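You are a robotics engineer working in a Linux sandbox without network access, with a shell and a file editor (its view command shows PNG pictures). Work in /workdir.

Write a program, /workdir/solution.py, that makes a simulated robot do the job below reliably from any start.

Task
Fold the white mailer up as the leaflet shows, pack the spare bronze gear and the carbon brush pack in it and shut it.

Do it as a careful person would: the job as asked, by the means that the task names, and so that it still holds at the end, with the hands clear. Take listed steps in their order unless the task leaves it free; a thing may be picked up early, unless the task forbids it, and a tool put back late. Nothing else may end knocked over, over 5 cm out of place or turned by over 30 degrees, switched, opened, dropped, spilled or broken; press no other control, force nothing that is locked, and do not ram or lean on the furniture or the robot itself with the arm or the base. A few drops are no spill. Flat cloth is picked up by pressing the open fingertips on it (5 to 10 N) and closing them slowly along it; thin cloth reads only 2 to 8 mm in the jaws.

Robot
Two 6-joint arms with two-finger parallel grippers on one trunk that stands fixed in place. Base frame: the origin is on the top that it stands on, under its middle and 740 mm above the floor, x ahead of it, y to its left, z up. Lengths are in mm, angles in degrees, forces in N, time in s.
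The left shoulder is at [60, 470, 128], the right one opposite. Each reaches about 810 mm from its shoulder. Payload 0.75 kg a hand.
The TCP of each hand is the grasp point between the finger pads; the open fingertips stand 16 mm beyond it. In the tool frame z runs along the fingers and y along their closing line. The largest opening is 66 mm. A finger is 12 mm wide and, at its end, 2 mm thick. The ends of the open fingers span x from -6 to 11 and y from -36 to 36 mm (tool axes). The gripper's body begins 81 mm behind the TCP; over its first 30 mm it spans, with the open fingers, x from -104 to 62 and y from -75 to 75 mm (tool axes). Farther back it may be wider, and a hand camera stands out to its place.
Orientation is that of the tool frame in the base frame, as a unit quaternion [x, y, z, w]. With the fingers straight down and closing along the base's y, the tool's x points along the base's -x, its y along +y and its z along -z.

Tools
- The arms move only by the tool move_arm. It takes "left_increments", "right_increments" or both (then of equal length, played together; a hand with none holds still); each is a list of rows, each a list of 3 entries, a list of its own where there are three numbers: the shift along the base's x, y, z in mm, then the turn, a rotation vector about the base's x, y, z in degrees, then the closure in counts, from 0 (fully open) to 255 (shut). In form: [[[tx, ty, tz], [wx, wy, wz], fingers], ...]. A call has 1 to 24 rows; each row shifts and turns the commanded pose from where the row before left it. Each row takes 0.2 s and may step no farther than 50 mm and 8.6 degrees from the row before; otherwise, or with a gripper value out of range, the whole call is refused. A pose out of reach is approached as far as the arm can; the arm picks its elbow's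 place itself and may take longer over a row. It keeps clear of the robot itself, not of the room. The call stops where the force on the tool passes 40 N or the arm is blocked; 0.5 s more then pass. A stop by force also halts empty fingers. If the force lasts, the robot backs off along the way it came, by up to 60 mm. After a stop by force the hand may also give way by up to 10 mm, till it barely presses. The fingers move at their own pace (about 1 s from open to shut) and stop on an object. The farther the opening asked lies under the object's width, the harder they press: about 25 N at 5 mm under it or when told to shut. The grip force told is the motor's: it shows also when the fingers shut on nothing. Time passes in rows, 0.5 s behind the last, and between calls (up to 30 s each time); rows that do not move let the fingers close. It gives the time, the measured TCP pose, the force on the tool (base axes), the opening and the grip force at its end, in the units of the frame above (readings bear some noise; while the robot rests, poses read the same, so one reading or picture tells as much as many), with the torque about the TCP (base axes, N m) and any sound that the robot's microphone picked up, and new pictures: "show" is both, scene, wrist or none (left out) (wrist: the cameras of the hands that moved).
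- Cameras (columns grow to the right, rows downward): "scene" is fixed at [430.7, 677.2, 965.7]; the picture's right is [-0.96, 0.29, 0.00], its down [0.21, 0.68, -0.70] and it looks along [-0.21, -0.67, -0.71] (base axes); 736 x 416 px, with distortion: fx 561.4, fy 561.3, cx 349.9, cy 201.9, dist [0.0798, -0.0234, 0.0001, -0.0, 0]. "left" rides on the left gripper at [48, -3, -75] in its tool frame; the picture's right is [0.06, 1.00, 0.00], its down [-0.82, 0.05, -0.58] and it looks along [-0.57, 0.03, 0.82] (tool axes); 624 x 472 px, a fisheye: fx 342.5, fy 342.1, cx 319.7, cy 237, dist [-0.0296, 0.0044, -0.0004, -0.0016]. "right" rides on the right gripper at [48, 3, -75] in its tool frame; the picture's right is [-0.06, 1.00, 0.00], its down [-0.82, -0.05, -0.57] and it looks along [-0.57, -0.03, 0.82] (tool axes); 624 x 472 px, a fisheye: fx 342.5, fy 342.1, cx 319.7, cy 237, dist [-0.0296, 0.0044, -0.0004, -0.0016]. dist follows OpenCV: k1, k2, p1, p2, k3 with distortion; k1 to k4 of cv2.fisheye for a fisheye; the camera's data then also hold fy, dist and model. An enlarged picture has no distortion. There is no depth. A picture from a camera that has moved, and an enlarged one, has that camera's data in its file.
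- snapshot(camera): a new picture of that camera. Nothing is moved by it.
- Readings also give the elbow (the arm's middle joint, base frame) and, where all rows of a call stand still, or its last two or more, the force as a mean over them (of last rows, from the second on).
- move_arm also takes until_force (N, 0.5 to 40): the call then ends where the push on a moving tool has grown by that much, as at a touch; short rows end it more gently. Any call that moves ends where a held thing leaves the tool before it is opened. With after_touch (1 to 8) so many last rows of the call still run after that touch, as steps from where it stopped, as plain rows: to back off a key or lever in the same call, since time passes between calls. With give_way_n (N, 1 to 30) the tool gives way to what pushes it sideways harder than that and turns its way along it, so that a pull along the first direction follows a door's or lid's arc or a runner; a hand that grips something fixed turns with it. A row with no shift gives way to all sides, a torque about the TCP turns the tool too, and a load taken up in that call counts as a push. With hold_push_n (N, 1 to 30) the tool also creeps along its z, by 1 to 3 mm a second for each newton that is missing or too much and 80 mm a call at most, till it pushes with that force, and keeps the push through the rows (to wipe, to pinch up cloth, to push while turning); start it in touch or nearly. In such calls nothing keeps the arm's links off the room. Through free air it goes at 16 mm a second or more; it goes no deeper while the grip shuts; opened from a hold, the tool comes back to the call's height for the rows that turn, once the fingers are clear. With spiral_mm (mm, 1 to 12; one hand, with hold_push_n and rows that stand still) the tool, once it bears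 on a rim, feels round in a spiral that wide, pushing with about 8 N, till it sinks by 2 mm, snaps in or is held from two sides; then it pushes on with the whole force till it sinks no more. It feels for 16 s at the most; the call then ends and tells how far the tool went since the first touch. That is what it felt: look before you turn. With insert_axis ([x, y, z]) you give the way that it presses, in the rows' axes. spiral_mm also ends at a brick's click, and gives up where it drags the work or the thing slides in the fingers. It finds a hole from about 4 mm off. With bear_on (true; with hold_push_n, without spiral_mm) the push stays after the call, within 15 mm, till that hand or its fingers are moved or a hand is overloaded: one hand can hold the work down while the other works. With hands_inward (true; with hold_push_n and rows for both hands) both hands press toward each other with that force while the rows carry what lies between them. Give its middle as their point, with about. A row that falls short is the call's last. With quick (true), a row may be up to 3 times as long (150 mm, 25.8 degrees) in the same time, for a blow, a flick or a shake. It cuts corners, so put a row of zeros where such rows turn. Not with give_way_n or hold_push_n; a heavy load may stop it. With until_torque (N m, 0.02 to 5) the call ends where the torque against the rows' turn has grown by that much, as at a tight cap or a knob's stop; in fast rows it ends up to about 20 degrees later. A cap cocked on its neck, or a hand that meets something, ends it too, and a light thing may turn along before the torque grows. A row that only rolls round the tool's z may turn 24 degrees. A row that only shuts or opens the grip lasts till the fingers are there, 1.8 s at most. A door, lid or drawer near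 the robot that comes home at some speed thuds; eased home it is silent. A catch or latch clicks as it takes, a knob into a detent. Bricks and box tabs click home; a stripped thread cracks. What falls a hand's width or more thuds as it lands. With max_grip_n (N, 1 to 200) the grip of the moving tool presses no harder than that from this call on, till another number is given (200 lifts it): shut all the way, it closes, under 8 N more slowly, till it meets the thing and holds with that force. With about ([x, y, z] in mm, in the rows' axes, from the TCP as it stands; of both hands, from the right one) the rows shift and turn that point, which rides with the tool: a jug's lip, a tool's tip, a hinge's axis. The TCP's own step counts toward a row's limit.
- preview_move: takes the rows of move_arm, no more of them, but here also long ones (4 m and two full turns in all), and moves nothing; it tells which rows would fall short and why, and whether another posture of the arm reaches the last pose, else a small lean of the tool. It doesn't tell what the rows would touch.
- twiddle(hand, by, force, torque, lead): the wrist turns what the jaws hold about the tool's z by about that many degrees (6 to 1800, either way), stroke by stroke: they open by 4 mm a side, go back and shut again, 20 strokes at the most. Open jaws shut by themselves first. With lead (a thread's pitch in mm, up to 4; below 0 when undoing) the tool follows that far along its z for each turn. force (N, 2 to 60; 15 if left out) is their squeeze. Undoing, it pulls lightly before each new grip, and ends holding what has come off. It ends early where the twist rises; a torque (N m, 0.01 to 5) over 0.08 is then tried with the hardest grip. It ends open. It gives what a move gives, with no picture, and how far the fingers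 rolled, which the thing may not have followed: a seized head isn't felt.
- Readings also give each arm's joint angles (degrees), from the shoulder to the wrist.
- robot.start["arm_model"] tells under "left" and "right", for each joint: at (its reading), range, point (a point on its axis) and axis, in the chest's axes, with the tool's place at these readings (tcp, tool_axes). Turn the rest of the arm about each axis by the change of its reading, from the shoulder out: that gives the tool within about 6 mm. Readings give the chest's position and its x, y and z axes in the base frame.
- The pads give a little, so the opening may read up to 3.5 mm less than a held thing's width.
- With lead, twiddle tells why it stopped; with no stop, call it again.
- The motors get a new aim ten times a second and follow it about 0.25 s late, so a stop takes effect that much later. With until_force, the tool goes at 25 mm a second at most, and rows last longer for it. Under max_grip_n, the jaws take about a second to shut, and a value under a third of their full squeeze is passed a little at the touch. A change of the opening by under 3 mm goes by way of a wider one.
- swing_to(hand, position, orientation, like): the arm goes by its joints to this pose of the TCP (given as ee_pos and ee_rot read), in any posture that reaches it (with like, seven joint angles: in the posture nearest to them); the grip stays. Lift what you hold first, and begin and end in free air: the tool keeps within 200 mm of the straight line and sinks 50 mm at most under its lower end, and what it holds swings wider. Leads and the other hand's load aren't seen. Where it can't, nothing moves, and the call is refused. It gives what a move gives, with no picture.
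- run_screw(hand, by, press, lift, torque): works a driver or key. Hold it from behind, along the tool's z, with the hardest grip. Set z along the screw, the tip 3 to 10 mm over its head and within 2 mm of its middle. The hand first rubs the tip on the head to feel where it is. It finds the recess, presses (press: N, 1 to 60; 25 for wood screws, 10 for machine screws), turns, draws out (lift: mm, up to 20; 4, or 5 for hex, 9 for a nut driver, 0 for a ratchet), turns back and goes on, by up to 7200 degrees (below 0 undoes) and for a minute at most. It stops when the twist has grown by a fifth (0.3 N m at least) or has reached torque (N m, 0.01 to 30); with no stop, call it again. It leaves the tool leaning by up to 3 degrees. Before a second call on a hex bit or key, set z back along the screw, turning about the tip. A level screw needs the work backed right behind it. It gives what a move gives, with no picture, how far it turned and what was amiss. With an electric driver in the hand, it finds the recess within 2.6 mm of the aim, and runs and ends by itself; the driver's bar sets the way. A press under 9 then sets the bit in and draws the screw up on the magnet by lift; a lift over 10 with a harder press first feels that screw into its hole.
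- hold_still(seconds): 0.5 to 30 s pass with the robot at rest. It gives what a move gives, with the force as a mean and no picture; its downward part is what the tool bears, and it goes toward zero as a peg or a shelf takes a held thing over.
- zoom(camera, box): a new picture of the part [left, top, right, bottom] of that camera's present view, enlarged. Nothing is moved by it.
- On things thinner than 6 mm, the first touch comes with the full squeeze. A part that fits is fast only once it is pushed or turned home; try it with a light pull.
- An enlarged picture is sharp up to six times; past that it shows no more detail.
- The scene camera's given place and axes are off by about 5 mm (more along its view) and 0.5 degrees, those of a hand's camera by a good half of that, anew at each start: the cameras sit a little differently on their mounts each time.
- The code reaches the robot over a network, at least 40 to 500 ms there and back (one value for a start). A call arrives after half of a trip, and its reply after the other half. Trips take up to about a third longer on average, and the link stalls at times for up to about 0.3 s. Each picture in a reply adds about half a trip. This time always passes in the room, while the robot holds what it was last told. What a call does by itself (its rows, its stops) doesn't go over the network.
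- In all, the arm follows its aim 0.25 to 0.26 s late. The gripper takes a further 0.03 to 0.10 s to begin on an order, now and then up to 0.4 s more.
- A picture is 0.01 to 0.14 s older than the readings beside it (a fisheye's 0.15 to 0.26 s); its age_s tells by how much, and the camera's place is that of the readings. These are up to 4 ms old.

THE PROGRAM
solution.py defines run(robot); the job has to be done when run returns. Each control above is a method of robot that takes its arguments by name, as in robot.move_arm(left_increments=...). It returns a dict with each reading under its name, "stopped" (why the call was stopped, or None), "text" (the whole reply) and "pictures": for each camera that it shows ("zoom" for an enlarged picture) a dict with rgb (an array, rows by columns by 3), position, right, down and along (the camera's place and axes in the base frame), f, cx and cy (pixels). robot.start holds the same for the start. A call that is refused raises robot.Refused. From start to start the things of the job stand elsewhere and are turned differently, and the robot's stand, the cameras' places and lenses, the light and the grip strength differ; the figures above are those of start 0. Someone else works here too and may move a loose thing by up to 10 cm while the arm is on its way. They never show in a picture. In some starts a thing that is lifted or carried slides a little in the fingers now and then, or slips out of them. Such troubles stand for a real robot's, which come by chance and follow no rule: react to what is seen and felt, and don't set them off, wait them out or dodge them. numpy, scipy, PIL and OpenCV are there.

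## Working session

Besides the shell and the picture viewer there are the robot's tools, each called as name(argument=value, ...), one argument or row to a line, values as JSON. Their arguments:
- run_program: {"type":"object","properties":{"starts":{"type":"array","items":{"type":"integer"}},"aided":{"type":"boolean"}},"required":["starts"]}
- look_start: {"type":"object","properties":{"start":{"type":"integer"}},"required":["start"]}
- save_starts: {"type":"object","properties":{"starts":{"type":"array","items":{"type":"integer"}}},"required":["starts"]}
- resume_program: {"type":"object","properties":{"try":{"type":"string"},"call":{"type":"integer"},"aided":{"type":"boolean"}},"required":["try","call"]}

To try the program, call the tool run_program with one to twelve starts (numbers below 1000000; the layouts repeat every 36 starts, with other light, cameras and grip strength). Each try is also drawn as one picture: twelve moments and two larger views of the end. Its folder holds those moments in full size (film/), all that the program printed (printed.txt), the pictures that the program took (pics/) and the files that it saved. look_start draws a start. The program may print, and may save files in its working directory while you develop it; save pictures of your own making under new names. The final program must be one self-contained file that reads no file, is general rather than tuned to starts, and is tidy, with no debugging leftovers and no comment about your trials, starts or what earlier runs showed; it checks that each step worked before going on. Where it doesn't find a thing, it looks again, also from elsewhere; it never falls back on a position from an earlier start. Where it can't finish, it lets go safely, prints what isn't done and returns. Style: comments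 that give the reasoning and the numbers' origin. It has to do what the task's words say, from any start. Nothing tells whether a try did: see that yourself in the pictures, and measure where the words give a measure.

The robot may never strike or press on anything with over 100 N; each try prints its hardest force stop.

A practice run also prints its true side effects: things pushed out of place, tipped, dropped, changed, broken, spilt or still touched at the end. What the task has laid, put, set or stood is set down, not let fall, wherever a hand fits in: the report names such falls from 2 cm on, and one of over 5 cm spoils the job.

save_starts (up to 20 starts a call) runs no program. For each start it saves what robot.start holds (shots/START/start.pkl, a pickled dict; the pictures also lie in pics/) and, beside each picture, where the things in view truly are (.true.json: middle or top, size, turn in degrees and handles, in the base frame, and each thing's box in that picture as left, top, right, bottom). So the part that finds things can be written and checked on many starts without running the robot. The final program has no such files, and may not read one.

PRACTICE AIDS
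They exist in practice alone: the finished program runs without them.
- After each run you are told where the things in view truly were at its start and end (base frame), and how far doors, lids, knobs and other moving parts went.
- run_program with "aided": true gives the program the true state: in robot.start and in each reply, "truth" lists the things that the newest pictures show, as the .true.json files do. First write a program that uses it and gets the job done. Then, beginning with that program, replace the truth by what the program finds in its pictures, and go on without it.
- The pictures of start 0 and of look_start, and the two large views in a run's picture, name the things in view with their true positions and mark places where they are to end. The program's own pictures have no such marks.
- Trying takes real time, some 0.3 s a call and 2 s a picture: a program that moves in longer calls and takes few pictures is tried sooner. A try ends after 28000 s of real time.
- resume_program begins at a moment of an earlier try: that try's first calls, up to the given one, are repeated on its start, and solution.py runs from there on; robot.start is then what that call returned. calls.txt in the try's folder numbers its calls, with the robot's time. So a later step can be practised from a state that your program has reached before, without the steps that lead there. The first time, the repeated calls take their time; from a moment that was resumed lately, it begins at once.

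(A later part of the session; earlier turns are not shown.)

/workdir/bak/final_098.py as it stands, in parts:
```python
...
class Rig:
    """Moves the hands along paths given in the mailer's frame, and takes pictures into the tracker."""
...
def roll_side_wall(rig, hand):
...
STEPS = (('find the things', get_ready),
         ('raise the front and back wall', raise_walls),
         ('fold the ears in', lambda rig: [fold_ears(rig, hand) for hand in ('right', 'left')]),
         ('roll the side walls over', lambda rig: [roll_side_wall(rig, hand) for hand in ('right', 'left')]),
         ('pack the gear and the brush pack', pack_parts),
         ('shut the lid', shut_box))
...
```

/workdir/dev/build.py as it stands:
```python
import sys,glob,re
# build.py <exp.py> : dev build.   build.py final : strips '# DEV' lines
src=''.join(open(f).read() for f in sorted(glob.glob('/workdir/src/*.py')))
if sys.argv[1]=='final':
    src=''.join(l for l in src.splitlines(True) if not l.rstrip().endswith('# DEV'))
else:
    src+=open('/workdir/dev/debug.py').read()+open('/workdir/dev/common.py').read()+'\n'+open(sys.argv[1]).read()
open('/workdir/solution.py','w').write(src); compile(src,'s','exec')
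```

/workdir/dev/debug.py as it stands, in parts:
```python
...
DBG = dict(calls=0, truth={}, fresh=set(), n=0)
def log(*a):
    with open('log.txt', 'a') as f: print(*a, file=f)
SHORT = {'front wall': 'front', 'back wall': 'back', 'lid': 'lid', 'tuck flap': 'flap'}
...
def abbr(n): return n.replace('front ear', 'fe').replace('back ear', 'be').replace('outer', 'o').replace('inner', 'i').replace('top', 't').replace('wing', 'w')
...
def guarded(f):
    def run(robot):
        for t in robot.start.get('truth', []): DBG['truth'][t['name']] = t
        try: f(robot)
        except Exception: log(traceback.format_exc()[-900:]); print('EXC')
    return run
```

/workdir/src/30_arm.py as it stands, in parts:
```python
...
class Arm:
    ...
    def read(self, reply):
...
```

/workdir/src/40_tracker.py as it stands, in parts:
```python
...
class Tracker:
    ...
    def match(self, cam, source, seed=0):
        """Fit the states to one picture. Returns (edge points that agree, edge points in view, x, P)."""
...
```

```bash
cd /workdir; cat > dev/eh.py <<'E'
def part(robot):
    rig = Rig(robot)
    for _, step in STEPS[:3]:
        step(rig)
    global see_to
    _see = see_to
    def see_to(rig, what, *a, **k):
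        if 'side wall' in what: k['tries'] = 2
        return _see(rig, what, *a, **k)
    roll_side_wall(rig, 'right')
    log('NOTE hem ok')
run = guarded(part)
E
python3 dev/build.py dev/eh.py; cat dev/debug.py | head -90; cat dev/common.py; cat dev/hemstat.py
```

```text
# ---------------------------------------------------------------- DEV harness
import pickle, os, traceback, time
T0 = time.time()
np.set_printoptions(precision=1, suppress=True, linewidth=170)
DBG = dict(calls=0, truth={}, fresh=set(), n=0)
def log(*a):
    with open('log.txt', 'a') as f: print(*a, file=f)
SHORT = {'front wall': 'front', 'back wall': 'back', 'lid': 'lid', 'tuck flap': 'flap'}
for _k, _s in (('right', '+'), ('left', '-')):
    SHORT.update({_k + ' front ear': 'front ear' + _s, _k + ' back ear': 'back ear' + _s, _k + ' outer wall': 'outer' + _s,
                  _k + ' wall top': 'top' + _s, _k + ' inner wall': 'inner' + _s, _k + ' lid wing': 'wing' + _s})
def abbr(n): return n.replace('front ear', 'fe').replace('back ear', 'be').replace('outer', 'o').replace('inner', 'i').replace('top', 't').replace('wing', 'w')
def debug_call(rig, tool):
    DBG['calls'] += 1; DBG['clock'] = rig.reply.get('clock', DBG.get('clock'))
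    DBG['fresh'] = set()
    for t in rig.reply.get('truth', []):
        DBG['truth'][t['name']] = t; DBG['fresh'].add(t['name'])
    for l in rig.reply['text'].split('\n'):
        if not l.startswith(('clock', 'left_', 'right_', 'chest', 'left joints', 'right joints', 'stops so far')) and 'times; it has' not in l and l.strip() not in ('', 'taken') and not l.startswith('taken'):
            log('   !', l[:200])
def truth_line():
    o = []
    for n in DBG['truth']:
        t = DBG['truth'][n]
        if n not in DBG['fresh']: continue
        if n == 'white mailer':
            m = f"M({t['centre'][0]:.0f},{t['centre'][1]:.0f},{t['centre'][2]:.0f}) y{t['yaw']:.0f} t{t['tilt']}"
            if m != DBG.get('m'): DBG['m'] = m; o.insert(0, m)
        elif 'now' in t and abs(t['now'] - DBG.setdefault('told', {}).get(n, 0)) > .9: DBG['told'][n] = t['now']; o.append(f"{abbr(SHORT[n[13:]])}={t['now']:.0f}")
    return ' '.join(o)
def debug_move(rig, paths):
    M, c = rig.tracker.frame(); o = f"#{DBG['calls']} {DBG['clock']:.0f}s/{time.time() - T0:.0f}"
    for h in paths:
        a = rig.arms[h]
        o += f" {h[0].upper()}{rig.local(h)[0]} e{M.T @ (a.pose()[0] - rig.goal[h].tip)} F{np.round(M.T @ a.force).astype(int)}" + (f" w{a.width}" if 0.3 < a.width < 65 else '') + (f' q{np.degrees(a.q[3:]).astype(int)}' if a.q[4] < .3 else '')
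    log(o, '|', truth_line())
    with open('rec.pkl', 'ab') as f:
        pickle.dump({h: (a.q, a.command, a.force, a.side, DBG['calls']) for h, a in rig.arms.items() if h in paths}, f)
def debug_match(tr, cam, source, agree, in_view, good, x):
    sd = np.sqrt(np.diag(tr.P))
    log(f"#{DBG['calls']} match {source} {agree}/{in_view} {'ok' if good else 'BAD'} ({x[0]:.1f},{x[1]:.1f}) y{np.degrees(x[2]):.1f} sd{sd[:2]}",
        ' '.join(f'{abbr(n)}={a:.0f}~{s:.0f}' for n, a, s in zip(HINGES, x[CREASES], sd[CREASES]) if abs(a) > 3), '|', truth_line())
    im = cv2.resize(cam.rgb[:, :, ::-1], None, fx=1, fy=1)
    px = tr.linearise(cam, source, np.r_[x, np.zeros(6)] if source != 'scene' else x)[0]
    for p in px: cv2.circle(im, (int(p[0] * 16), int(p[1] * 16)), 14, (0, 0, 255), -1, cv2.LINE_AA, 4)
    cv2.imwrite(f"m{DBG['calls']:03d}_{source}.jpg", im)
def debug_picture(rig, cam, source):
    if source != 'scene': np.save(f"q{DBG['calls']:03d}.npy", cam.q)
def debug_state(rig):
    pickle.dump(rig.tracker.state(), open(f"x{DBG['calls']:03d}.pkl", 'wb'))
def checkpoint(rig, name):
    if len(name) > 3: see(rig, 'zoom', w=130)
    r, rep = rig.robot, rig.reply; rig.robot = rig.reply = None
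    st = dict(rig.__dict__); st['arms'] = {h: a.__dict__ for h, a in rig.arms.items()}; st['goal'] = {h: (g.tip, g.R, g.grip, g.force) for h, g in rig.goal.items()}; st['tracker'] = {k: v for k, v in rig.tracker.__dict__.items() if k != 'arms'}
    pickle.dump((st, DBG), open(f'ck_{name}.pkl', 'wb')); rig.robot, rig.reply = r, rep
    T = DBG['truth']; m = T.get('white mailer')
    state = ' '.join(f"{abbr(SHORT[n[13:]])}={t['now']:.0f}" for n, t in sorted(T.items()) if abs(t.get('now', 0)) > 2.5)
    log(f"== checkpoint {name} call {DBG['calls']} {DBG['clock']:.0f}s", f"M({m['centre'][0]:.0f},{m['centre'][1]:.0f}) y{m['yaw']:.0f}" if m else '', state)
def restore(robot, path):
    st, d = pickle.load(open(path, 'rb')); DBG.update(d); DBG['told'] = {}; DBG['m'] = ''
    rig = Rig.__new__(Rig); rig.__dict__.update(st); rig.robot, rig.reply = robot, robot.start
    rig.goal = {h: Aim(*(g if len(g) > 2 else (*g, 0))) for h, g in st['goal'].items()}
    rig.arms = {}
    for h in HANDS:
        a = rig.arms[h] = Arm.__new__(Arm); a.__dict__.update(st['arms'][h])
    rig.tracker = Tracker.__new__(Tracker); rig.tracker.__dict__.update(st['tracker']); rig.tracker.arms = rig.arms
    return rig
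def truth_place(rig, mm=1., deg=.5):
    t = DBG['truth']['white mailer']; rig.tracker.put(t['centre'][0], t['centre'][1], np.radians(t['yaw']), mm, deg)
def see(rig, *src, w=170, at=(0, 30, 30)):
    """pictures for me: zoom on the mailer, hand cameras"""
    for s in src or ('zoom',):
        if s == 'zoom':
            if 'scene' not in DBG: DBG['scene'] = rig.call('snapshot', camera='scene')['pictures']['scene']
            c = Camera(DBG['scene']); M, o = rig.tracker.frame(); P = o + M @ np.array(at, float)
            x, y = c.project(P); r = w * 1.5 * c.f[0] / np.linalg.norm(P - c.p)
            rig.call('zoom', camera='scene', box=[int(max(0, x - r)), int(max(0, y - r * .565)), int(min(736, x + r)), int(min(416, y + r * .565))])
        else: rig.call('snapshot', camera=s)
        log(f"#{DBG['calls']} see {s} |", truth_line())
def guarded(f):
    def run(robot):
        for t in robot.start.get('truth', []): DBG['truth'][t['name']] = t
        try: f(robot)
        except Exception: log(traceback.format_exc()[-900:]); print('EXC')
    return run
def now(n): return DBG['truth'].get('white mailer ' + n, {'now': None})['now']
def A(n): return now(n) or 0
def sync(rig, spread=2):
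    rig.tracker.expect(spread, **{SHORT[n[13:]]: t['now'] for n, t in DBG['truth'].items() if 'now' in t and n[13:] in SHORT})
import sys,glob,re
for run in sys.argv[1:]:
  for f in sorted(glob.glob(f'/workdir/runs/{run}_start*/log.txt')):
    L=open(f).read().split('\n')
    for i,l in enumerate(L):
        m=re.match(r'== checkpoint p([rl]) call (\d+)',l)
        if not m: continue
        H=m[1].upper(); st=dict(re.findall(r'(\w+[+-]?)=(-?\d+)',l)); o=[]
        for k in L[i+1:i+16]:
            if 'click' in k: o.append('CLICK'); continue
            if 'stopped' in k: o.append('STOP'); continue
            g=re.search(H+r'\[\s*(\S+)\s+(\S+)\s+(\S+?)\s*\] e\[\s*(\S+)\s+(\S+)\s+(\S+?)\s*\] F\[\s*(\S+)\s+(\S+)\s+(\S+?)\s*\] w(\S+)',k)
            if not g: continue
            if float(g[3])>60: o.append(f'ez{g[6]}'); break
            o.append(f'z{float(g[3]):.0f}/F{g[9]}/w{float(g[10]):.0f}')
        print(f[-20:-8].replace('_start',':'),H,'f',st.get('front'),'b',st.get('back'),' '.join(o))
```

run_program(
  starts=[389],
  aided=true,
)

```text
start 389: the program ran to its end; ended at 477 s after 247 calls; force stops 0; side effects: none; picture: runs/099_start389/film.png
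truly, at the start (base frame, mm): white mailer middle [198.0, 109.0, 2.0], turned 124.0 degrees; spare bronze gear middle [242.0, -245.0, 8.0], turned 131.0 degrees; white mailer inside top [195.0, 107.0, 3.0], turned 124.0 degrees; white mailer left front ear middle [318.0, 68.0, 2.0], turned to -0.0 degrees (shut 90.0, open 0.0); white mailer left wall top middle [279.0, -11.0, 2.0], turned to -0.0 degrees (shut 90.0, open 0.0); white mailer left outer wall middle [261.0, 16.0, 2.0], turned to -0.0 degrees (shut 90.0, open 0.0); white mailer left inner wall middle [296.0, -37.0, 2.0], turned to -0.0 degrees (shut 90.0, open 0.0); white mailer front wall middle [263.0, 152.0, 2.0], turned to 0.0 degrees (shut 90.0, open 0.0); white mailer left back ear middle [191.0, -18.0, 2.0], turned to 0.0 degrees (shut 90.0, open 0.0); white mailer back wall middle [133.0, 65.0, 2.0], turned to -0.0 degrees (shut 90.0, open 0.0); white mailer right front ear middle [205.0, 236.0, 2.0], turned to -0.0 degrees (shut 90.0, open 0.0); white mailer left lid wing middle [122.0, -54.0, 2.0], turned to 0.0 degrees (shut 90.0, open 0.0); white mailer right outer wall middle [135.0, 202.0, 2.0], turned to -0.0 degrees (shut 90.0, open 0.0); white mailer lid middle [70.0, 23.0, 2.0], turned to -0.0 degrees (shut 90.0, open 0.0); white mailer right back ear middle [78.0, 150.0, 2.0], turned to 0.0 degrees (shut 90.0, open 0.0); white mailer right wall top middle [117.0, 229.0, 2.0], turned to -0.0 degrees (shut 90.0, open 0.0)
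truly, at the end (base frame, mm): white mailer middle [226.0, 4.0, 2.0], turned 90.0 degrees; spare bronze gear middle [244.0, -340.0, 8.0], turned 111.0 degrees; white mailer inside top [222.0, 4.0, 3.0], turned 90.0 degrees; carbon brush pack middle [160.0, -323.0, 9.0], turned -150.0 degrees; white mailer left wall top middle [227.0, -76.0, 60.0], turned to 85.2 degrees (shut 90.0, open 0.0); white mailer left lid wing middle [172.0, -89.0, 107.0], turned to -2.9 degrees (shut 90.0, open 0.0); white mailer right lid wing middle [172.0, 97.0, 107.0], turned to 0.2 degrees (shut 90.0, open 0.0); white mailer right inner wall middle [225.0, 180.0, 3.0], turned to 0.0 degrees (shut 90.0, open 0.0); white mailer right wall top middle [226.0, 149.0, 3.0], turned to 0.6 degrees (shut 90.0, open 0.0); white mailer right front ear middle [256.0, 87.0, 31.0], turned to 82.2 degrees (shut 90.0, open 0.0); white mailer left outer wall middle [227.0, -79.0, 31.0], turned to 89.5 degrees (shut 90.0, open 0.0); white mailer left front ear middle [257.0, -76.0, 31.0], turned to 89.4 degrees (shut 90.0, open 0.0); white mailer left inner wall middle [227.0, -72.0, 32.0], turned to 94.1 degrees (shut 90.0, open 0.0); white mailer right outer wall middle [226.0, 117.0, 2.0], turned to 0.9 degrees (shut 90.0, open 0.0); white mailer left back ear middle [198.0, -76.0, 30.0], turned to 89.4 degrees (shut 90.0, open 0.0); white mailer right back ear middle [197.0, 87.0, 30.0], turned to 82.7 degrees (shut 90.0, open 0.0)
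truly, parts that move: white mailer left front ear turns from 90 (shut) to 0 (open) degrees: -0 at the start, -22.5 to 172 on the way, 89.4 at the end; white mailer left wall top turns from 90 (shut) to 0 (open) degrees: -0 at the start, -0.2 to 121.7 on the way, 85.2 at the end; white mailer left outer wall turns from 90 (shut) to 0 (open) degrees: -0 at the start, -0.1 to 90.5 on the way, 89.5 at the end; white mailer left inner wall turns from 90 (shut) to 0 (open) degrees: -0 at the start, -44.4 to 98.4 on the way, 94.1 at the end; white mailer front wall turns from 90 (shut) to 0 (open) degrees: 0 at the start, 0 to 145.8 on the way, 85.6 at the end; white mailer left back ear turns from 90 (shut) to 0 (open) degrees: 0 at the start, -15.1 to 169.8 on the way, 89.4 at the end; white mailer back wall turns from 90 (shut) to 0 (open) degrees: -0 at the start, -0 to 145.4 on the way, 87.2 at the end; white mailer right front ear turns from 90 (shut) to 0 (open) degrees: -0 at the start, -22.5 to 172 on the way, 82.2 at the end
```

```bash
cd /workdir; grep -n "checkpoint gr" -B22 -A40 runs/099_start389/log.txt | cut -c1-190; python3 - <<'E'
import glob,re
for f in sorted(glob.glob('/workdir/runs/09[1-9]_start*/log.txt')+glob.glob('/workdir/runs/08[5-7]_start*/log.txt')):
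    L=open(f).read().split('\n'); rs=[]
    for i,l in enumerate(L):
        if l.startswith('   r '): rs.append(l.split()[1])
        m=re.match(r'== checkpoint h([rl]) ',l)
        if m:
            k='-' if m[1]=='r' else '+'
            st=dict(re.findall(r'(\w+[+-]?)=(-?\d+)',l))
            nxt='\n'.join(L[i:i+40]); nxt=nxt.split('side_wall')[0]
            print(f[-20:-8].replace('_start',':'),m[1],rs,'o',st.get('o'+k),'t',st.get('t'+k),'i',st.get('i'+k),'CLICK' if 'click' in nxt else '-----'); rs=[]
E
```

```text
201-#199 391s/660 R[-175.3  -18.6   67.8] e[-0.2  1.4 -0.7] F[-7  5 -1] | 
202-#200 394s/664 L[93.  -5.1 85.4] e[ 0.1 -1.  -1.4] F[5 8 2] w42.6 | 
203-#201 396s/666 L[57.6 11.2 67.9] e[-0.  -0.2 -0.7] F[8 5 3] w42.6 | 
204-#202 399s/671 L[59.9  9.7 43.9] e[ 2.8 -0.2 -2.1] F[ 1  3 26] w14.3 | front=86 back=88 fe+=80 o+=1 be+=89
205-#204 match right 116/130 ok (223.8,5.8) y90.1 sd[1.  0.9] front=87~0 back=89~1 fe+=94~1 be+=86~1 fe-=92~1 be-=93~1 w-=-4~1 | 
206-NOTE brace [86.5 89.5 88.  86.4] true 86.7 88.4 79.8 89.3 shift 0.5 lag 0.3
207-#205 403s/679 R[-179.5  -25.5   22.5] e[-0.6 -0.5 -0.1] F[ 1 -1  4] | 
208-#207 match right 68/73 ok (224.3,5.6) y90.2 sd[1.1 0.9] front=87~0 back=90~0 fe+=94~1 be+=86~1 fe-=92~0 be-=93~1 w-=-4~1 | 
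209-#208 406s/685 R[-173.4  -24.9   16.4] e[ 0.4  0.1 -0.1] F[-6  4  2] | 
210-#209 407s/688 R[-173.5  -23.8    9.1] e[0.3 1.2 2. ] F[-2  0 18] | 
211-#210 409s/690 R[-171.5  -24.5    8.4] e[-4.7  0.5  0.4] F[-12   7   9] | 
212-#211 411s/694 R[-170.5  -25.1   13.8] e[-4.2 -0.1 -2.3] F[-4  1 -9] | o-=2
213-#212 414s/701 R[-121.6  -22.9   61.7] e[-2.8  2.1 -4.2] F[-10   6  -1] | t-=38 o-=15 i-=20
214-#213 416s/705 R[-178.3  -25.    22.2] e[ 0.6 -0.  -0.4] F[ 2 -1  5] | t-=14 o-=3 i-=6
215-   doubt outer- top- inner- [0, 0, 2, 3, 3, 8] [-24 -28  -2   0  -6  -4]
216-#215 match right 61/69 ok (223.9,5.4) y90.0 sd[1. 1.] front=87~0 back=90~0 fe+=94~1 be+=86~1 fe-=92~0 be-=93~1 o-=5~1 t-=13~4 i-=7~4 w-=-4~1 | 
217-#216 421s/713 R[-184.3  -26.2   24.2] e[-0.5 -1.2 -0.1] F[ 6 -7 -4] | 
218-#217 424s/717 R[-158.8  -24.9   45.1] e[0.8 0.1 0.7] F[ 0 -1 -8] | t-=16 o-=6 i-=7
219-#218 426s/722 R[-146.4  -21.6   29.3] e[ 0.1  0.4 -1.3] F[0 1 3] w23.7 | t-=23 o-=12 i-=11
220-#219 427s/724 R[-153.7  -21.3   24.7] e[ 0.4  0.7 -1.3] F[ 2 -2  2] w13.8 | t-=21
221-#220 428s/726 R[-152.2  -21.6   25.3] e[ 1.9  0.4 -0.7] F[ 6 -5  0] w2.1 | M(224,4,2) y89 t0 t-=26 o-=10 i-=17
222-#221 431s/733 R[-75.1 -19.5  76.9] e[-2.1  2.5 -1.6] F[-18   9   0] w1.8 | M(225,4,2) y90 t0 fe-=90 t-=14 o-=90 i-=2 be-=90
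223:== checkpoint gr call 221 431s M(225,4) y90 back=88 front=87 be-=90 fe-=90 w-=-3 o-=90 t-=14 be+=89 fe+=80
224-#222 433s/736 R[-108.9  -20.2   63.2] e[ 4.3  1.8 -2.5] F[-13   6   2] w1.8 | fe-=88 t-=45 o-=53 i-=23 be-=87
225-#223 434s/739 R[-107.3  -20.3   61.9] e[ 5.   1.7 -3.4] F[-16   6   7] w1.8 | t-=58 i-=15
226-#224 435s/740 R[-105.6  -20.1   60. ] e[ 5.6  1.9 -5.2] F[-21   6  12] w2.1 | t-=73 o-=52 i-=4
227-   r -2.4
228-#225 436s/742 R[-103.2  -20.    58.7] e[ 8.   2.  -6.5] F[-20   4  14] w2.8 | t-=86 i-=-6
229-   r -4.4
230-#226 437s/744 R[-102.3  -20.    57.9] e[ 9.   2.  -7.3] F[-18   2  17] w2.8 | t-=94 i-=-15
231-   r -5.5
232-#227 438s/746 R[-101.3  -20.1   57.2] e[ 9.9  1.9 -8. ] F[-20   2  19] w3.0 | M(225,4,1) y90 t0 t-=102 o-=53 i-=-23
233-   r -6.4
234-#228 439s/747 R[-99.3 -19.9  55.9] e[12.   2.1 -9.3] F[-23   3  19] w3.0 | t-=122 o-=55 i-=-44
235-   r -8.3
236-== checkpoint hr call 228 439s M(225,4) y90 back=88 front=87 be-=87 fe-=88 i-=-44 w-=-3 o-=55 t-=122 be+=89 fe+=80
237-#229 441s/752 R[-114.9  -20.7   60. ] e[ 2.6  1.3 -1.1] F[16 -8 -4] w1.8 | M(225,4,2) y90 t1 t-=72 o-=44 i-=-8
238-#230 443s/756 R[-100.3  -31.5  111.7] e[ 0.5  0.  -0.9] F[-12   8  -3] w62.3 | t-=63 i-=-15 fe+=81
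239-#231 446s/760 R[-174.   -21.1   62.1] e[0.  0.9 0.2] F[1 0 5] w62.3 | 
240-#232 448s/765 R[-97.5 -22.1  57.4] e[-0.  -0.1  0. ] F[-7  5  3] w49.5 | M(225,4,2) y90 t0 t-=92 o-=71 i-=-11
241-#233 450s/768 R[-65.2 -21.9  56.4] e[-0.1  0.1  0.3] F[-8  6  0] w46.9 | fe-=89 t-=90 o-=89 be-=89
242-#234 452s/771 R[-64.  -21.9  44.8] e[0.4 0.1 0.6] F[-10   6   0] w43.0 | t-=98 o-=90 i-=12
243-#235 453s/773 R[-64.4 -21.3  33.7] e[2.  0.7 1.9] F[-8  6  2] w38.2 | i-=31
244-== checkpoint or call 235 453s M(225,4) y90 back=88 front=87 be-=90 fe-=90 i-=31 w-=-3 o-=90 t-=99 be+=89 fe+=80
245-#236 454s/776 R[-69.5 -21.9  17.2] e[1.7 0.1 0.2] F[-8  5  1] w28.3 | i-=58
246-== checkpoint pr call 236 454s M(225,4) y90 back=88 front=87 be-=90 fe-=90 i-=58 w-=-3 o-=90 t-=99 be+=89 fe+=80
247-#237 456s/779 R[-73.2 -21.9  17.4] e[4.3 0.1 4.4] F[16 -8 -1] w19.1 | M(225,4,1) y90 t0 t-=84 o-=89 i-=83
248-#238 457s/782 R[-74.9 -22.1  17.7] e[ 2.6 -0.1  4.7] F[ 9 -4  0] w15.2 | t-=75 i-=96
249-   ! heard: click
250-#239 459s/785 R[-77.2 -23.5  14.7] e[ 0.8 -1.5 12.1] F[-7  3 24] w9.0 | M(226,4,1) y90 t0 t-=82 o-=90 i-=98
251-#240 462s/790 R[-79.6 -23.5  79.9] e[ 0.4 -1.5 -0.1] F[ 1 -1 -7] w45.1 | M(226,4,2) y90 t0 t-=85 o-=90 i-=94 be+=88
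252-#241 464s/792 L[57.3 10.5 71.9] e[ 0.1 -0.7  0.9] F[ 0  1 -7] w16.6 | back=87 fe+=82 be+=83
253-#242 467s/795 L[149.3 -18.6  95.3] e[-0.7  1.4  0.3] F[-2 -1 -7] | front=86
254-#243 469s/798 L[159.7 -20.   95.6] e[-0.3 -0.   0.6] F[-9 -7 -2] R[-159.5  -19.9   96. ] e[0.5 0.1 1. ] F[ 8 -7  0] | 
255-   doubt back ear+ [86, -40, -20, 0, 20, 40, 60, 80, 100, 120, 140] [  0 -40 -38 -46 -36 -47 -38  -8 -11 -40 -33]
256-   doubt front ear+ [94, -40, -20, 0, 20, 40, 60, 80, 100, 120, 140] [-25 -48 -30 -31 -32 -48 -47   0 -33 -28 -26]
257-#246 match left 165/191 ok (224.4,6.8) y90.5 sd[1.2 1. ] front=86~0 back=88~0 fe+=87~1 be+=84~1 fe-=90~0 be-=90~1 o-=90~1 t-=86~1 i-=93~1 w-=-4~1 | 
258-#246 match right 119/152 ok (225.4,5.8) y90.4 sd[0.8 0.9] front=86~0 back=88~0 fe+=88~1 be+=84~1 fe-=89~0 be-=89~0 o-=89~0 t-=86~0 i-=93~0 w-=-4~1 | 
259-#247 see zoom | 
260-== checkpoint right_side_wall call 247 471s M(226,4) y90 back=87 front=86 be-=89 fe-=89 i-=94 w-=-3 o-=90 t-=85 be+=83 fe+=82
261-NOTE hem ok
085:252 r ['-4.0', '-7.3', '-8.9'] o 48 t 109 i -25 CLICK
085:252 l ['-2.0', '-4.5', '-5.7', '-6.7', '-8.3'] o 51 t 121 i -41 CLICK
085:253 r ['-1.9', '-3.3', '-4.7', '-5.5', '-7.8'] o 56 t 124 i -49 CLICK
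085:253 l ['-2.7', '-4.2', '-5.7', '-6.1', '-7.5'] o 48 t 116 i -31 CLICK
085:255 r ['-2.8', '-5.1', '-6.5', '-8.2'] o 53 t 112 i -34 CLICK
085:255 l ['-2.2', '-3.2', '-4.7', '-5.3', '-6.9'] o 47 t 118 i -33 CLICK
085:258 r ['-2.2', '-5.2', '-6.2', '-7.1', '-8.0'] o 53 t 118 i -38 CLICK
085:258 l ['-1.7', '-3.1', '-4.9', '-5.3', '-6.9'] o 55 t 115 i -38 CLICK
085:263 r ['-2.5', '-6.5', '-9.0'] o 52 t 106 i -25 CLICK
085:263 l ['-2.2', '-4.5', '-5.8', '-6.7', '-7.5'] o 47 t 113 i -28 CLICK
085:266 r ['-2.5', '-5.0', '-6.4', '-7.5', '-7.9'] o 51 t 112 i -31 CLICK
085:266 l ['-2.3', '-3.9', '-5.6', '-6.3', '-7.8'] o 49 t 115 i -32 CLICK
085:268 r ['-1.8', '-3.7', '-4.9', '-6.3', '-7.5'] o 46 t 123 i -37 CLICK
085:268 l ['-1.7', '-3.3', '-4.4', '-5.2', '-7.0'] o 55 t 116 i -40 CLICK
085:272 r ['-2.1', '-4.6', '-5.2', '-7.2', '-8.5'] o 52 t 124 i -43 CLICK
085:272 l ['-1.9', '-3.2', '-4.3', '-4.9', '-7.0'] o 56 t 118 i -42 CLICK
085:274 r ['-2.2', '-3.8', '-5.0', '-5.6', '-7.4'] o 50 t 121 i -38 -----
085:278 r ['-1.7', '-4.5', '-4.6', '-7.6', '-8.2'] o 52 t 124 i -44 CLICK
085:278 l ['-2.4', '-4.2', '-5.3', '-6.3', '-7.9'] o 46 t 118 i -32 CLICK
085:282 r ['-1.7', '-4.2', '-5.0', '-7.1', '-8.5'] o 56 t 127 i -51 CLICK
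085:282 l ['-2.4', '-4.1', '-6.1', '-6.3', '-7.7'] o 49 t 114 i -31 CLICK
085:287 r ['-2.3', '-3.7', '-5.0', '-5.7', '-8.0'] o 46 t 122 i -36 CLICK
085:287 l ['-1.6', '-3.3', '-4.6', '-5.7', '-7.6'] o 50 t 127 i -46 CLICK
086:274 r ['-2.0', '-3.9', '-4.7', '-5.3', '-7.4'] o 50 t 124 i -42 CLICK
086:274 l ['-1.7', '-3.6', '-4.7', '-6.0', '-7.6'] o 53 t 117 i -38 CLICK
086:287 r ['-2.4', '-3.7', '-5.0', '-6.6', '-7.7'] o 48 t 120 i -35 -----
086:290 r ['-2.2', '-4.5', '-5.3', '-6.0', '-8.2'] o 48 t 124 i -39 CLICK
086:290 l ['-2.4', '-4.8', '-5.8', '-6.5', '-7.8'] o 49 t 115 i -31 CLICK
086:292 r ['-2.8', '-5.3', '-6.8', '-8.2'] o 49 t 108 i -25 CLICK
086:292 l ['-1.8', '-4.0', '-5.4', '-6.4', '-8.4'] o 52 t 120 i -40 CLICK
086:293 r ['-2.0', '-4.3', '-5.8', '-6.9', '-8.4'] o 52 t 119 i -38 CLICK
086:293 l ['-1.8', '-4.2', '-5.4', '-6.3', '-8.0'] o 52 t 120 i -39 CLICK
086:295 r ['-1.4', '-2.9', '-4.1', '-4.6', '-7.4'] o 57 t 118 i -44 CLICK
086:295 l ['-1.8', '-3.5', '-5.7', '-6.1', '-7.2'] o 56 t 104 i -28 CLICK
086:297 r ['-1.7', '-3.4', '-4.7', '-6.0', '-7.6'] o 52 t 124 i -44 CLICK
086:297 l ['-1.6', '-3.2', '-4.3', '-4.4', '-7.6'] o 53 t 123 i -44 CLICK
086:298 r ['-1.6', '-3.1', '-5.3', '-5.4', '-7.9'] o 54 t 120 i -43 CLICK
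086:298 l ['-1.6', '-2.8', '-4.2', '-5.1', '-6.9'] o 54 t 110 i -34 CLICK
086:300 r ['-1.9', '-4.2', '-4.9', '-6.7', '-8.2'] o 54 t 122 i -44 CLICK
086:300 l ['-2.0', '-4.4', '-5.3', '-5.9', '-8.0'] o 51 t 123 i -41 CLICK
086:301 r ['-1.8', '-3.6', '-5.7', '-6.8', '-7.9'] o 51 t 114 i -34 CLICK
086:301 l ['-1.6', '-2.9', '-4.8', '-6.1', '-7.4'] o 52 t 106 i -26 CLICK
086:303 r ['-2.2', '-4.5', '-4.9', '-5.9', '-8.2'] o 55 t 126 i -49 CLICK
086:303 l ['-3.1', '-4.7', '-5.7', '-6.3', '-7.9'] o 52 t 118 i -37 CLICK
086:305 r ['-1.9', '-3.5', '-5.1', '-6.4', '-9.0'] o 50 t 127 i -45 CLICK
086:305 l ['-2.3', '-4.2', '-4.8', '-6.1', '-7.5'] o 51 t 121 i -40 CLICK
087:306 r ['-1.6', '-2.9', '-4.2', '-5.8', '-7.8'] o 54 t 128 i -51 CLICK
087:306 l ['-2.0', '-3.5', '-5.9', '-5.9', '-6.9'] o 52 t 104 i -24 CLICK
087:307 r ['-2.2', '-4.4', '-6.5', '-7.1', '-9.2'] o 52 t 127 i -47 CLICK
087:307 l ['-2.7', '-3.8', '-5.8', '-6.6', '-7.9'] o 53 t 113 i -35 CLICK
087:309 r ['-1.7', '-4.1', '-4.7', '-5.7', '-8.5'] o 54 t 126 i -49 CLICK
087:309 l ['-1.8', '-3.4', '-5.7', '-6.3', '-7.4'] o 53 t 120 i -41 CLICK
087:310 r ['-1.9', '-3.8', '-5.3', '-5.9', '-8.4'] o 48 t 128 i -45 CLICK
087:310 l ['-2.4', '-3.6', '-5.3', '-6.1', '-7.8'] o 49 t 124 i -41 CLICK
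087:311 r ['-2.1', '-4.3', '-5.7', '-6.3', '-7.7'] o 51 t 120 i -39 CLICK
087:311 l ['-2.3', '-3.8', '-5.5', '-6.1', '-7.0'] o 48 t 110 i -26 CLICK
087:312 r ['-2.2', '-3.7', '-6.1', '-7.1', '-8.8'] o 50 t 132 i -50 CLICK
087:312 l ['-2.0', '-3.1', '-4.6', '-6.1', '-7.4'] o 54 t 126 i -48 CLICK
087:315 r ['-2.1', '-3.7', '-4.2', '-6.1', '-8.0'] o 57 t 122 i -48 CLICK
087:315 l ['-2.3', '-4.1', '-5.5', '-6.4', '-7.9'] o 45 t 128 i -40 CLICK
087:317 r ['-2.6', '-5.2', '-5.3', '-6.3', '-7.9'] o 54 t 118 i -40 CLICK
087:317 l ['-1.9', '-2.3', '-4.8', '-6.9', '-12.7'] o 41 t 96 i None CLICK
087:319 r ['-1.9', '-4.8', '-6.5', '-7.0', '-8.4'] o 52 t 124 i -45 CLICK
087:319 l ['-2.7', '-5.2', '-5.6', '-6.3', '-8.4'] o 47 t 118 i -33 CLICK
087:321 r ['-2.2', '-4.7', '-5.8', '-6.9', '-7.8'] o 52 t 129 i -50 CLICK
087:321 l ['-2.2', '-4.2', '-5.8', '-6.8', '-8.7'] o 55 t 128 i -51 CLICK
087:323 r ['-2.0', '-4.0', '-5.6', '-6.1', '-7.4'] o 48 t 112 i -28 CLICK
087:323 l ['-1.9', '-3.2', '-4.8', '-5.8', '-6.9'] o 50 t 106 i -25 CLICK
087:332 r ['-2.7', '-5.1', '-7.0', '-7.5', '-8.6'] o 51 t 121 i -40 CLICK
087:332 l ['-3.3', '-5.9', '-8.2'] o 47 t 103 i -18 CLICK
091:338 r ['-2.8', '-4.9', '-6.4', '-7.4', '-8.4'] o 52 t 119 i -39 CLICK
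091:338 l ['-1.9', '-3.1', '-4.1', '-5.6', '-5.8'] o 50 t 105 i -24 CLICK
091:343 r ['-1.6', '-3.4', '-3.9', '-5.0', '-6.9'] o 52 t 122 i -43 CLICK
091:343 l ['-2.8', '-4.4', '-5.1', '-6.3', '-7.6'] o 51 t 120 i -40 CLICK
091:349 r ['-2.3', '-4.8', '-5.1', '-6.0', '-7.9'] o 54 t 130 i -53 CLICK
091:349 l ['-2.6', '-4.3', '-5.5', '-6.5', '-8.1'] o 50 t 123 i -41 CLICK
091:355 r ['-1.6', '-4.1', '-4.7', '-5.8', '-7.1'] o 51 t 112 i -31 CLICK
091:355 l ['-1.6', '-3.2', '-5.0', '-5.3', '-7.0'] o 54 t 107 i -29 CLICK
091:356 r ['-2.6', '-3.8', '-5.0', '-6.8', '-8.1'] o 54 t 126 i -49 -----
091:358 r ['-2.2', '-3.9', '-5.2', '-5.9', '-7.6'] o 54 t 120 i -42 CLICK
091:358 l ['-2.2', '-4.1', '-5.7', '-6.3', '-8.3'] o 49 t 125 i -42 CLICK
091:359 r ['-2.3', '-4.4', '-6.1', '-6.8', '-8.7'] o 50 t 123 i -40 CLICK
091:359 l ['-2.0', '-4.0', '-5.3', '-6.0', '-7.0'] o 48 t 110 i -26 CLICK
091:360 r ['-2.8', '-5.2', '-5.9', '-7.3', '-8.7'] o 55 t 122 i -46 CLICK
091:360 l ['-2.0', '-3.9', '-5.2', '-5.9', '-6.7'] o 50 t 108 i -26 CLICK
091:361 r ['-2.5', '-4.3', '-4.7', '-7.3', '-7.9'] o 52 t 118 i -38 CLICK
091:361 l ['-2.0', '-3.3', '-5.3', '-6.2', '-7.9'] o 49 t 124 i -41 CLICK
091:363 r ['-1.7', '-3.7', '-5.0', '-7.0', '-7.7'] o 55 t 117 i -41 CLICK
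091:363 l ['-2.0', '-4.0', '-5.3', '-5.6', '-7.5'] o 51 t 120 i -38 CLICK
091:366 r ['-2.1', '-4.2', '-4.6', '-6.2', '-8.1'] o 55 t 120 i -44 CLICK
091:366 l ['-2.0', '-3.6', '-5.3', '-6.3', '-7.4'] o 49 t 118 i -35 CLICK
091:367 r ['-2.2', '-3.7', '-5.6', '-6.5', '-8.5'] o 53 t 120 i -41 CLICK
091:367 l ['-1.7', '-3.5', '-4.4', '-6.3', '-7.6'] o 49 t 120 i -38 CLICK
092:368 r ['-2.3', '-4.2', '-5.4', '-5.9', '-7.1'] o 53 t 108 i -29 -----
092:369 r ['-1.7', '-3.3', '-4.7', '-5.6', '-6.8'] o 54 t 113 i -35 CLICK
092:369 l ['-2.0', '-3.4', '-4.7', '-5.7', '-7.4'] o 50 t 118 i -36 CLICK
092:370 r ['-2.5', '-4.0', '-5.1', '-5.8', '-7.9'] o 50 t 120 i -38 CLICK
092:370 l ['-2.3', '-4.4', '-5.7', '-6.3', '-8.3'] o 49 t 124 i -40 CLICK
092:371 r ['-1.1', '-2.8', '-3.8', '-5.4', '-7.5'] o 57 t 121 i -47 CLICK
092:371 l ['-2.5', '-3.6', '-5.5', '-6.1', '-7.1'] o 49 t 112 i -29 CLICK
092:372 r ['-2.6', '-5.2', '-6.3', '-7.5', '-9.0'] o 55 t 121 i -45 CLICK
092:372 l ['-2.1', '-4.2', '-5.6', '-6.0', '-7.9'] o 45 t 114 i -27 CLICK
092:373 r ['-2.4', '-4.4', '-6.5', '-7.0', '-8.4'] o 50 t 120 i -37 CLICK
092:373 l ['-2.0', '-3.2', '-4.7', '-5.2', '-6.5'] o 54 t 109 i -31 CLICK
092:375 r ['-2.1', '-4.2', '-5.2', '-7.1', '-7.8'] o 51 t 120 i -38 CLICK
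092:375 l ['-1.8', '-3.4', '-4.9', '-6.3', '-7.3'] o 51 t 122 i -41 CLICK
092:376 r ['-1.9', '-4.2', '-5.6', '-7.0', '-7.9'] o 50 t 129 i -47 CLICK
092:376 l ['-2.1', '-3.7', '-4.8', '-6.1', '-6.9'] o 50 t 105 i -23 CLICK
092:377 r ['-2.3', '-5.0', '-5.8', '-5.9', '-7.7'] o 50 t 114 i -31 CLICK
092:377 l ['-2.2', '-4.0', '-5.4', '-5.6', '-6.7'] o 48 t 110 i -25 CLICK
092:378 r ['-2.5', '-4.4', '-5.3', '-6.2', '-8.2'] o 48 t 120 i -36 CLICK
092:378 l ['-1.2', '-3.7', '-4.0', '-6.2', '-6.4'] o 50 t 105 i -24 CLICK
092:380 r ['-2.3', '-3.9', '-5.4', '-6.0', '-7.4'] o 49 t 109 i -27 CLICK
092:380 l ['-2.4', '-3.7', '-4.7', '-6.9', '-7.9'] o 53 t 116 i -38 CLICK
092:381 r ['-2.3', '-4.5', '-5.9', '-6.5', '-8.6'] o 50 t 127 i -45 -----
097:381 r ['-1.9', '-4.1', '-4.9', '-6.9', '-8.0'] o 53 t 119 i -40 CLICK
099:389 r ['-2.4', '-4.4', '-5.5', '-6.4', '-8.3'] o 55 t 122 i -44 CLICK
```

```bash
cd /workdir; grep -n "checkpoint hr" -A62 runs/092_start381/log.txt | grep -v "doubt\|match" | cut -c1-175; grep "checkpoint right_side" runs/092_start3{68,81}/log.txt runs/091_start356/log.txt runs/086_start287/log.txt runs/085_start274/log.txt | cut -c6-200; cat > dev/ep.py <<'E'
def run(robot):
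    for cam in ('scene','right','left'):
        r = robot.snapshot(camera=cam)
        for t in r.get('truth', []): DBG['truth'][t['name']] = t
    T=DBG['truth']; m=T.get('white mailer')
    print(m and (m['centre'], m['yaw']), ' '.join(f"{abbr(SHORT[n[13:]])}={t['now']:.0f}" for n, t in sorted(T.items()) if 'now' in t))
    print(robot.start['right_ee_pos'], robot.start['right_width'], robot.start['right_force'], robot.start['left_ee_pos'], robot.start['left_width'])
    robot.zoom(camera='scene', box=[200,150,460,300])
E
python3 dev/build.py dev/ep.py
```

```text
248:== checkpoint hr call 233 404s M(244,-4) y86 back=70 front=93 be-=86 fe-=90 i-=-45 w-=-3 o-=50 t-=127 be+=49 fe+=70
249-#234 406s/827 R[-117.3  -23.    59.5] e[ 0.2 -1.  -1.6] F[17 -8 -4] w1.9 | M(244,-4,3) y86 t1 i-=-8 t-=76 o-=41 fe-=88 be+=50
250-#235 408s/830 R[-101.4  -31.3  108.7] e[-0.6  0.3 -3.9] F[-14   7  -3] w62.7 | M(244,-4,2) y86 t1 i-=-15 t-=65
251-#236 410s/834 R[-172.8  -22.1   61.9] e[ 1.2 -0.1 -0. ] F[ 1 -1  6] w62.7 | be+=49
252-#237 412s/837 R[-97.7 -22.8  57.4] e[-0.3 -0.8  0.1] F[-8  7  1] w48.6 | M(244,-4,2) y86 t0 i-=-11 t-=94 o-=70 back=69
253-#238 414s/841 R[-68.4 -23.   55.8] e[-3.2 -1.  -0.3] F[-13   7   2] w47.7 | i-=-0 t-=87 o-=83 be-=90 fe-=89
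254-#239 416s/843 R[-65.6 -24.2  57.6] e[-1.2 -2.2 13.4] F[-20   9  17] w41.6 | M(245,-4,2) y86 t0 i-=12 t-=81 o-=87 be-=91
255-   ! stopped in row 2 (right hand): the force on the tool passed its limit at 40 N (the readings are from after the stop); the commanded pose is now the measured one
256-#240 417s/846 R[-63.1 -25.9  58.8] e[0. 0. 0.] F[11 -6  4] w48.3 | i-=14 t-=80 be-=89 fe+=70 be+=48
257-NOTE the right side wall stopped in row 2 (right hand): the force on the tool passed its limit at 40 N (the readings are from after the stop); the commanded pose is now th
258-#241 418s/847 L[61.7 17.8 36.6] e[-0.7 -0.2  1. ] F[ 0 -2 -5] w15.0 | M(245,-3,2) y86 t0 i-=15 t-=78 be-=88 fe+=73 be+=50
259-#242 419s/850 R[-62.  -27.5  62.4] e[ 1.2 -1.   3.1] F[10 -8 -3] w38.4 | M(247,2,2) y87 t0 i-=7 t-=82 o-=86 fe+=78 front=88 be+=55
260-#243 422s/853 R[-73.9 -39.1 145.5] e[ 0.8 -0.4  7.1] F[ 0 -1 -7] w52.5 | i-=3 t-=65 fe-=88 front=81 be+=57
261-#244 424s/858 R[-188.4  -37.8  148.7] e[1.6 1.3 3.2] F[ 8 -7  3] w52.5 | be-=86 front=77 be+=58
262-#245 425s/860 R[-190.1  -18.8  148.1] e[-0.1  1.2  2.6] F[ 8 -7  2] w52.5 | front=76
263-#246 427s/862 L[116.4 -12.5  87.5] e[-2.3 -3.9  4.1] F[-6 -7 -5] w28.8 | front=74 be+=63
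264-#247 431s/866 L[188.4 -11.6  92.8] e[-1.6  0.9  2.8] F[ 6  6 -2] w28.8 | o-=47
265-#248 432s/867 L[189.6 -20.9  92.3] e[-0.4 -0.9  2.3] F[5 5 1] w28.8 | 
266-#249 433s/868 L[159.7 -19.1  95.7] e[-0.3  0.9  0.7] F[ 6  6 -1] R[-160.6  -19.5   94.6] e[-0.6  0.5 -0.4] F[0 0 6] | 
274-#253 see zoom | 
275-== checkpoint right_side_wall call 253 434s M(247,2) y87 back=69 front=74 be-=86 fe-=88 i-=3 w-=-3 o-=47 t-=65 be+=63 fe+=78
276-#254 448s/897 R[-31.4 -60.3 103.4] e[-1.4 -0.2 -1.6] F[-11   6  -1] w40.6 | 
277-#255 450s/898 R[-29.  -60.8  39.2] e[ 1.  -0.7  0.3] F[ 2 -1  4] w40.6 | 
278-#256 452s/900 R[-26.8 -57.1  39.6] e[3.2 3.  0.7] F[0 1 7] w2.6 | M(253,4,2) y88 t0 front=87
279-#257 454s/904 R[-21.  -30.6  40.9] e[ 1.7 -1.5  2. ] F[13 -8 -2] w2.2 | M(227,9,2) y90 t1 front=88
280-#258 455s/905 R[-28.7 -60.2  40. ] e[ 1.3 -0.1  1.1] F[12 -8 -2] w40.3 | M(226,8,2) y90 t0 front=75
281-#259 457s/907 R[-150.7  -77.1  111.6] e[-0.7 -2.1  1.6] F[ 8 -8 -1] w40.3 | 
282-#260 459s/910 L[159.7 -20.6  95.8] e[-0.3 -0.6  0.8] F[-9 -8  0] R[-158.6  -19.3   94.9] e[ 1.4  0.7 -0.1] F[ 9 -7 -1] | 
285-#264 463s/917 R[-176.1  -19.9   67.6] e[-1.   0.1 -1. ] F[-6  4 -2] | 
286-#265 466s/920 L[92.1 -6.  87.1] e[-0.2 -0.6 -0.4] F[5 7 2] w45.8 | 
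287-#266 467s/921 L[56.9 10.5 68.6] e[-0.2  0.3 -0.7] F[7 5 1] w45.8 | 
288-#267 470s/926 L[59.6 15.5 41.9] e[ 2.5  6.2 -3.5] F[ 1  5 27] w13.4 | M(226,8,2) y90 t1 fe+=70 front=93
290-NOTE brace [90.9 88.6] true 92.9 69.2 shift 0.0 lag -6.1
291-#270 474s/934 R[-173.6  -22.2   61.4] e[ 0.4 -0.2 -0.5] F[ 1 -1  4] w62.1 | 
292-#271 477s/938 R[-97.1 -20.7  56.9] e[ 0.3  1.3 -0.4] F[-8  7  2] w49.0 | M(227,8,2) y90 t1 i-=5 t-=85 o-=66
293-#272 478s/940 R[-64.7 -20.8  54.9] e[ 0.4  1.2 -1.2] F[-9  7  1] w47.0 | M(227,8,2) y90 t0 i-=6 t-=83 o-=85 be-=87 fe-=89
294-#273 480s/943 R[-62.9 -22.2  57.4] e[ 1.4 -0.2 13.2] F[-22  11  19] w41.9 | M(227,9,2) y90 t0 i-=12 t-=81 o-=87 be-=91
295-   ! stopped in row 2 (right hand): the force on the tool passed its limit at 40 N (the readings are from after the stop); the commanded pose is now the measured one
296-#274 481s/945 R[-60.7 -23.9  58.6] e[0. 0. 0.] F[11 -6  5] w52.5 | M(228,11,2) y90 t0 i-=17 t-=75 o-=89 be-=92 fe+=73
297-NOTE the right side wall stopped in row 2 (right hand): the force on the tool passed its limit at 40 N (the readings are from after the stop); the commanded pose is now th
298-#275 482s/947 L[58.7 13.7 42.8] e[-0.8 -0.4  1. ] F[-2 -3 -7] w14.7 | M(227,9,2) y90 t0 fe+=70
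299-#276 483s/948 R[-58.8 -23.5  61.6] e[ 0.6 -0.2  2.7] F[ 9 -6 -2] w37.8 | M(227,13,2) y91 t0 i-=13
300-#277 485s/951 R[-70.5 -36.  145.2] e[ 1.1 -0.3  7.3] F[ 1  0 -6] w51.8 | M(221,40,2) y96 t0 i-=3 t-=66 be-=86 fe-=88 front=75
301-#278 488s/954 R[-188.4  -36.6  148.8] e[ 1.6 -0.6  3.6] F[ 8 -7  2] w51.8 | o-=49
302-#279 488s/955 R[-188.7  -19.1  146.9] e[1.3 0.9 1.7] F[ 9 -7  2] w51.8 | 
303-#280 491s/957 L[114.8 -12.4  94.2] e[-2.1 -0.4  5.8] F[-7 -8 -5] w28.8 | 
304-#281 495s/960 L[188.5 -14.1  96.4] e[-1.5 -1.7  2.2] F[ 6  6 -4] w28.8 | 
305-#282 495s/961 L[189.9 -20.4  96. ] e[-0.1 -0.4  1.8] F[6 6 0] w28.8 | 
306-#283 497s/964 L[160.2 -18.9  94.6] e[ 0.2  1.1 -0.4] F[ 6  6 -2] R[-160.6  -20.    93.8] e[-0.6 -0.  -1.2] F[ 1 -1  4] | 
092_start368/log.txt:== checkpoint right_side_wall call 249 450s M(229,14) y89 back=66 front=74 be-=86 fe-=88 o-=48 t-=55 be+=65 fe+=83
092_start368/log.txt:== checkpoint right_side_wall call 266 490s M(234,10) y89 back=59 front=74 be-=86 fe-=88 o-=47 t-=55 be+=65 fe+=81
092_start368/log.txt:== checkpoint right_side_wall call 283 528s M(238,8) y89 back=59 front=75 be-=86 fe-=88 o-=47 t-=55 be+=65 fe+=76
092_start368/log.txt:== checkpoint right_side_wall call 300 567s M(238,8) y89 back=59 front=75 be-=86 fe-=88 o-=47 t-=55 be+=65 fe+=72
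092_start368/log.txt:== checkpoint right_side_wall call 331 628s M(242,21) y92 back=60 front=76 be-=86 fe-=88 o-=50 t-=55 be+=65 fe+=76
092_start381/log.txt:== checkpoint right_side_wall call 253 434s M(247,2) y87 back=69 front=74 be-=86 fe-=88 i-=3 w-=-3 o-=47 t-=65 be+=63 fe+=78
092_start381/log.txt:== checkpoint right_side_wall call 287 498s M(221,40) y96 back=69 front=75 be-=86 fe-=88 i-=3 w-=-3 o-=49 t-=66 be+=64 fe+=70
092_start381/log.txt:== checkpoint right_side_wall call 317 555s M(230,13) y92 back=69 front=75 be-=86 fe-=88 i-=3 w-=-3 o-=49 t-=65 be+=64 fe+=68
092_start381/log.txt:== checkpoint right_side_wall call 348 614s M(232,14) y93 back=69 front=73 be-=86 fe-=88 i-=3 w-=-3 o-=48 t-=65 be+=64 fe+=69
092_start381/log.txt:== checkpoint right_side_wall call 393 695s M(239,21) y91 back=69 front=70 be-=86 fe-=88 i-=3 w-=-3 o-=49 t-=65 be+=63 fe+=75
091_start356/log.txt:== checkpoint right_side_wall call 241 471s M(227,11) y92 back=78 front=74 be-=88 fe-=89 i-=3 o-=49 t-=65 be+=68 fe+=85
091_start356/log.txt:== checkpoint right_side_wall call 265 527s M(228,22) y93 back=78 front=73 be-=88 fe-=89 i-=3 o-=49 t-=65 be+=65 fe+=89
091_start356/log.txt:== checkpoint right_side_wall call 289 583s M(228,32) y95 back=78 front=76 be-=88 fe-=89 i-=3 o-=50 t-=65 be+=64 fe+=89
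091_start356/log.txt:== checkpoint right_side_wall call 323 657s M(225,11) y90 back=75 front=75 be-=88 fe-=89 i-=3 o-=50 t-=65 be+=63 fe+=89
091_start356/log.txt:== checkpoint right_side_wall call 340 698s M(231,8) y90 back=70 front=77 be-=88 fe-=89 i-=3 o-=50 t-=64 be+=63 fe+=89
086_start287/log.txt:== checkpoint right_side_wall call 232 428s M(225,7) y90 back=91 front=80 be-=89 fe-=89 i-=108 w-=-6 o-=90 t-=70 be+=84 fe+=80
086_start287/log.txt:== checkpoint right_side_wall call 241 454s M(224,7) y90 back=91 front=80 be-=89 fe-=90 i-=107 w-=-6 o-=90 t-=70 be+=84 fe+=80
086_start287/log.txt:== checkpoint right_side_wall call 267 509s M(227,7) y91 back=91 front=80 be-=89 fe-=89 i-=107 w-=-6 o-=90 t-=70 be+=83 fe+=88
086_start287/log.txt:== checkpoint right_side_wall call 276 536s M(227,7) y91 back=91 front=80 be-=89 fe-=90 i-=106 w-=-6 o-=90 t-=70 be+=83 fe+=88
086_start287/log.txt:== checkpoint right_side_wall call 302 593s M(229,8) y92 back=91 front=80 be-=89 fe-=89 i-=106 w-=-6 o-=90 t-=70 be+=78 fe+=88
085_start274/log.txt:== checkpoint right_side_wall call 259 489s M(224,7) y90 back=90 front=80 be-=90 fe-=89 i-=108 w-=-8 o-=90 t-=70 be+=84 fe+=82
085_start274/log.txt:== checkpoint right_side_wall call 285 548s M(228,6) y91 back=92 front=89 be-=90 fe-=90 i-=109 w-=-8 o-=90 t-=70 be+=74 fe+=83
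085_start274/log.txt:== checkpoint right_side_wall call 311 610s M(235,6) y94 back=82 front=91 be-=89 fe-=89 i-=106 w-=-8 o-=90 t-=70 be+=65 fe+=88
```

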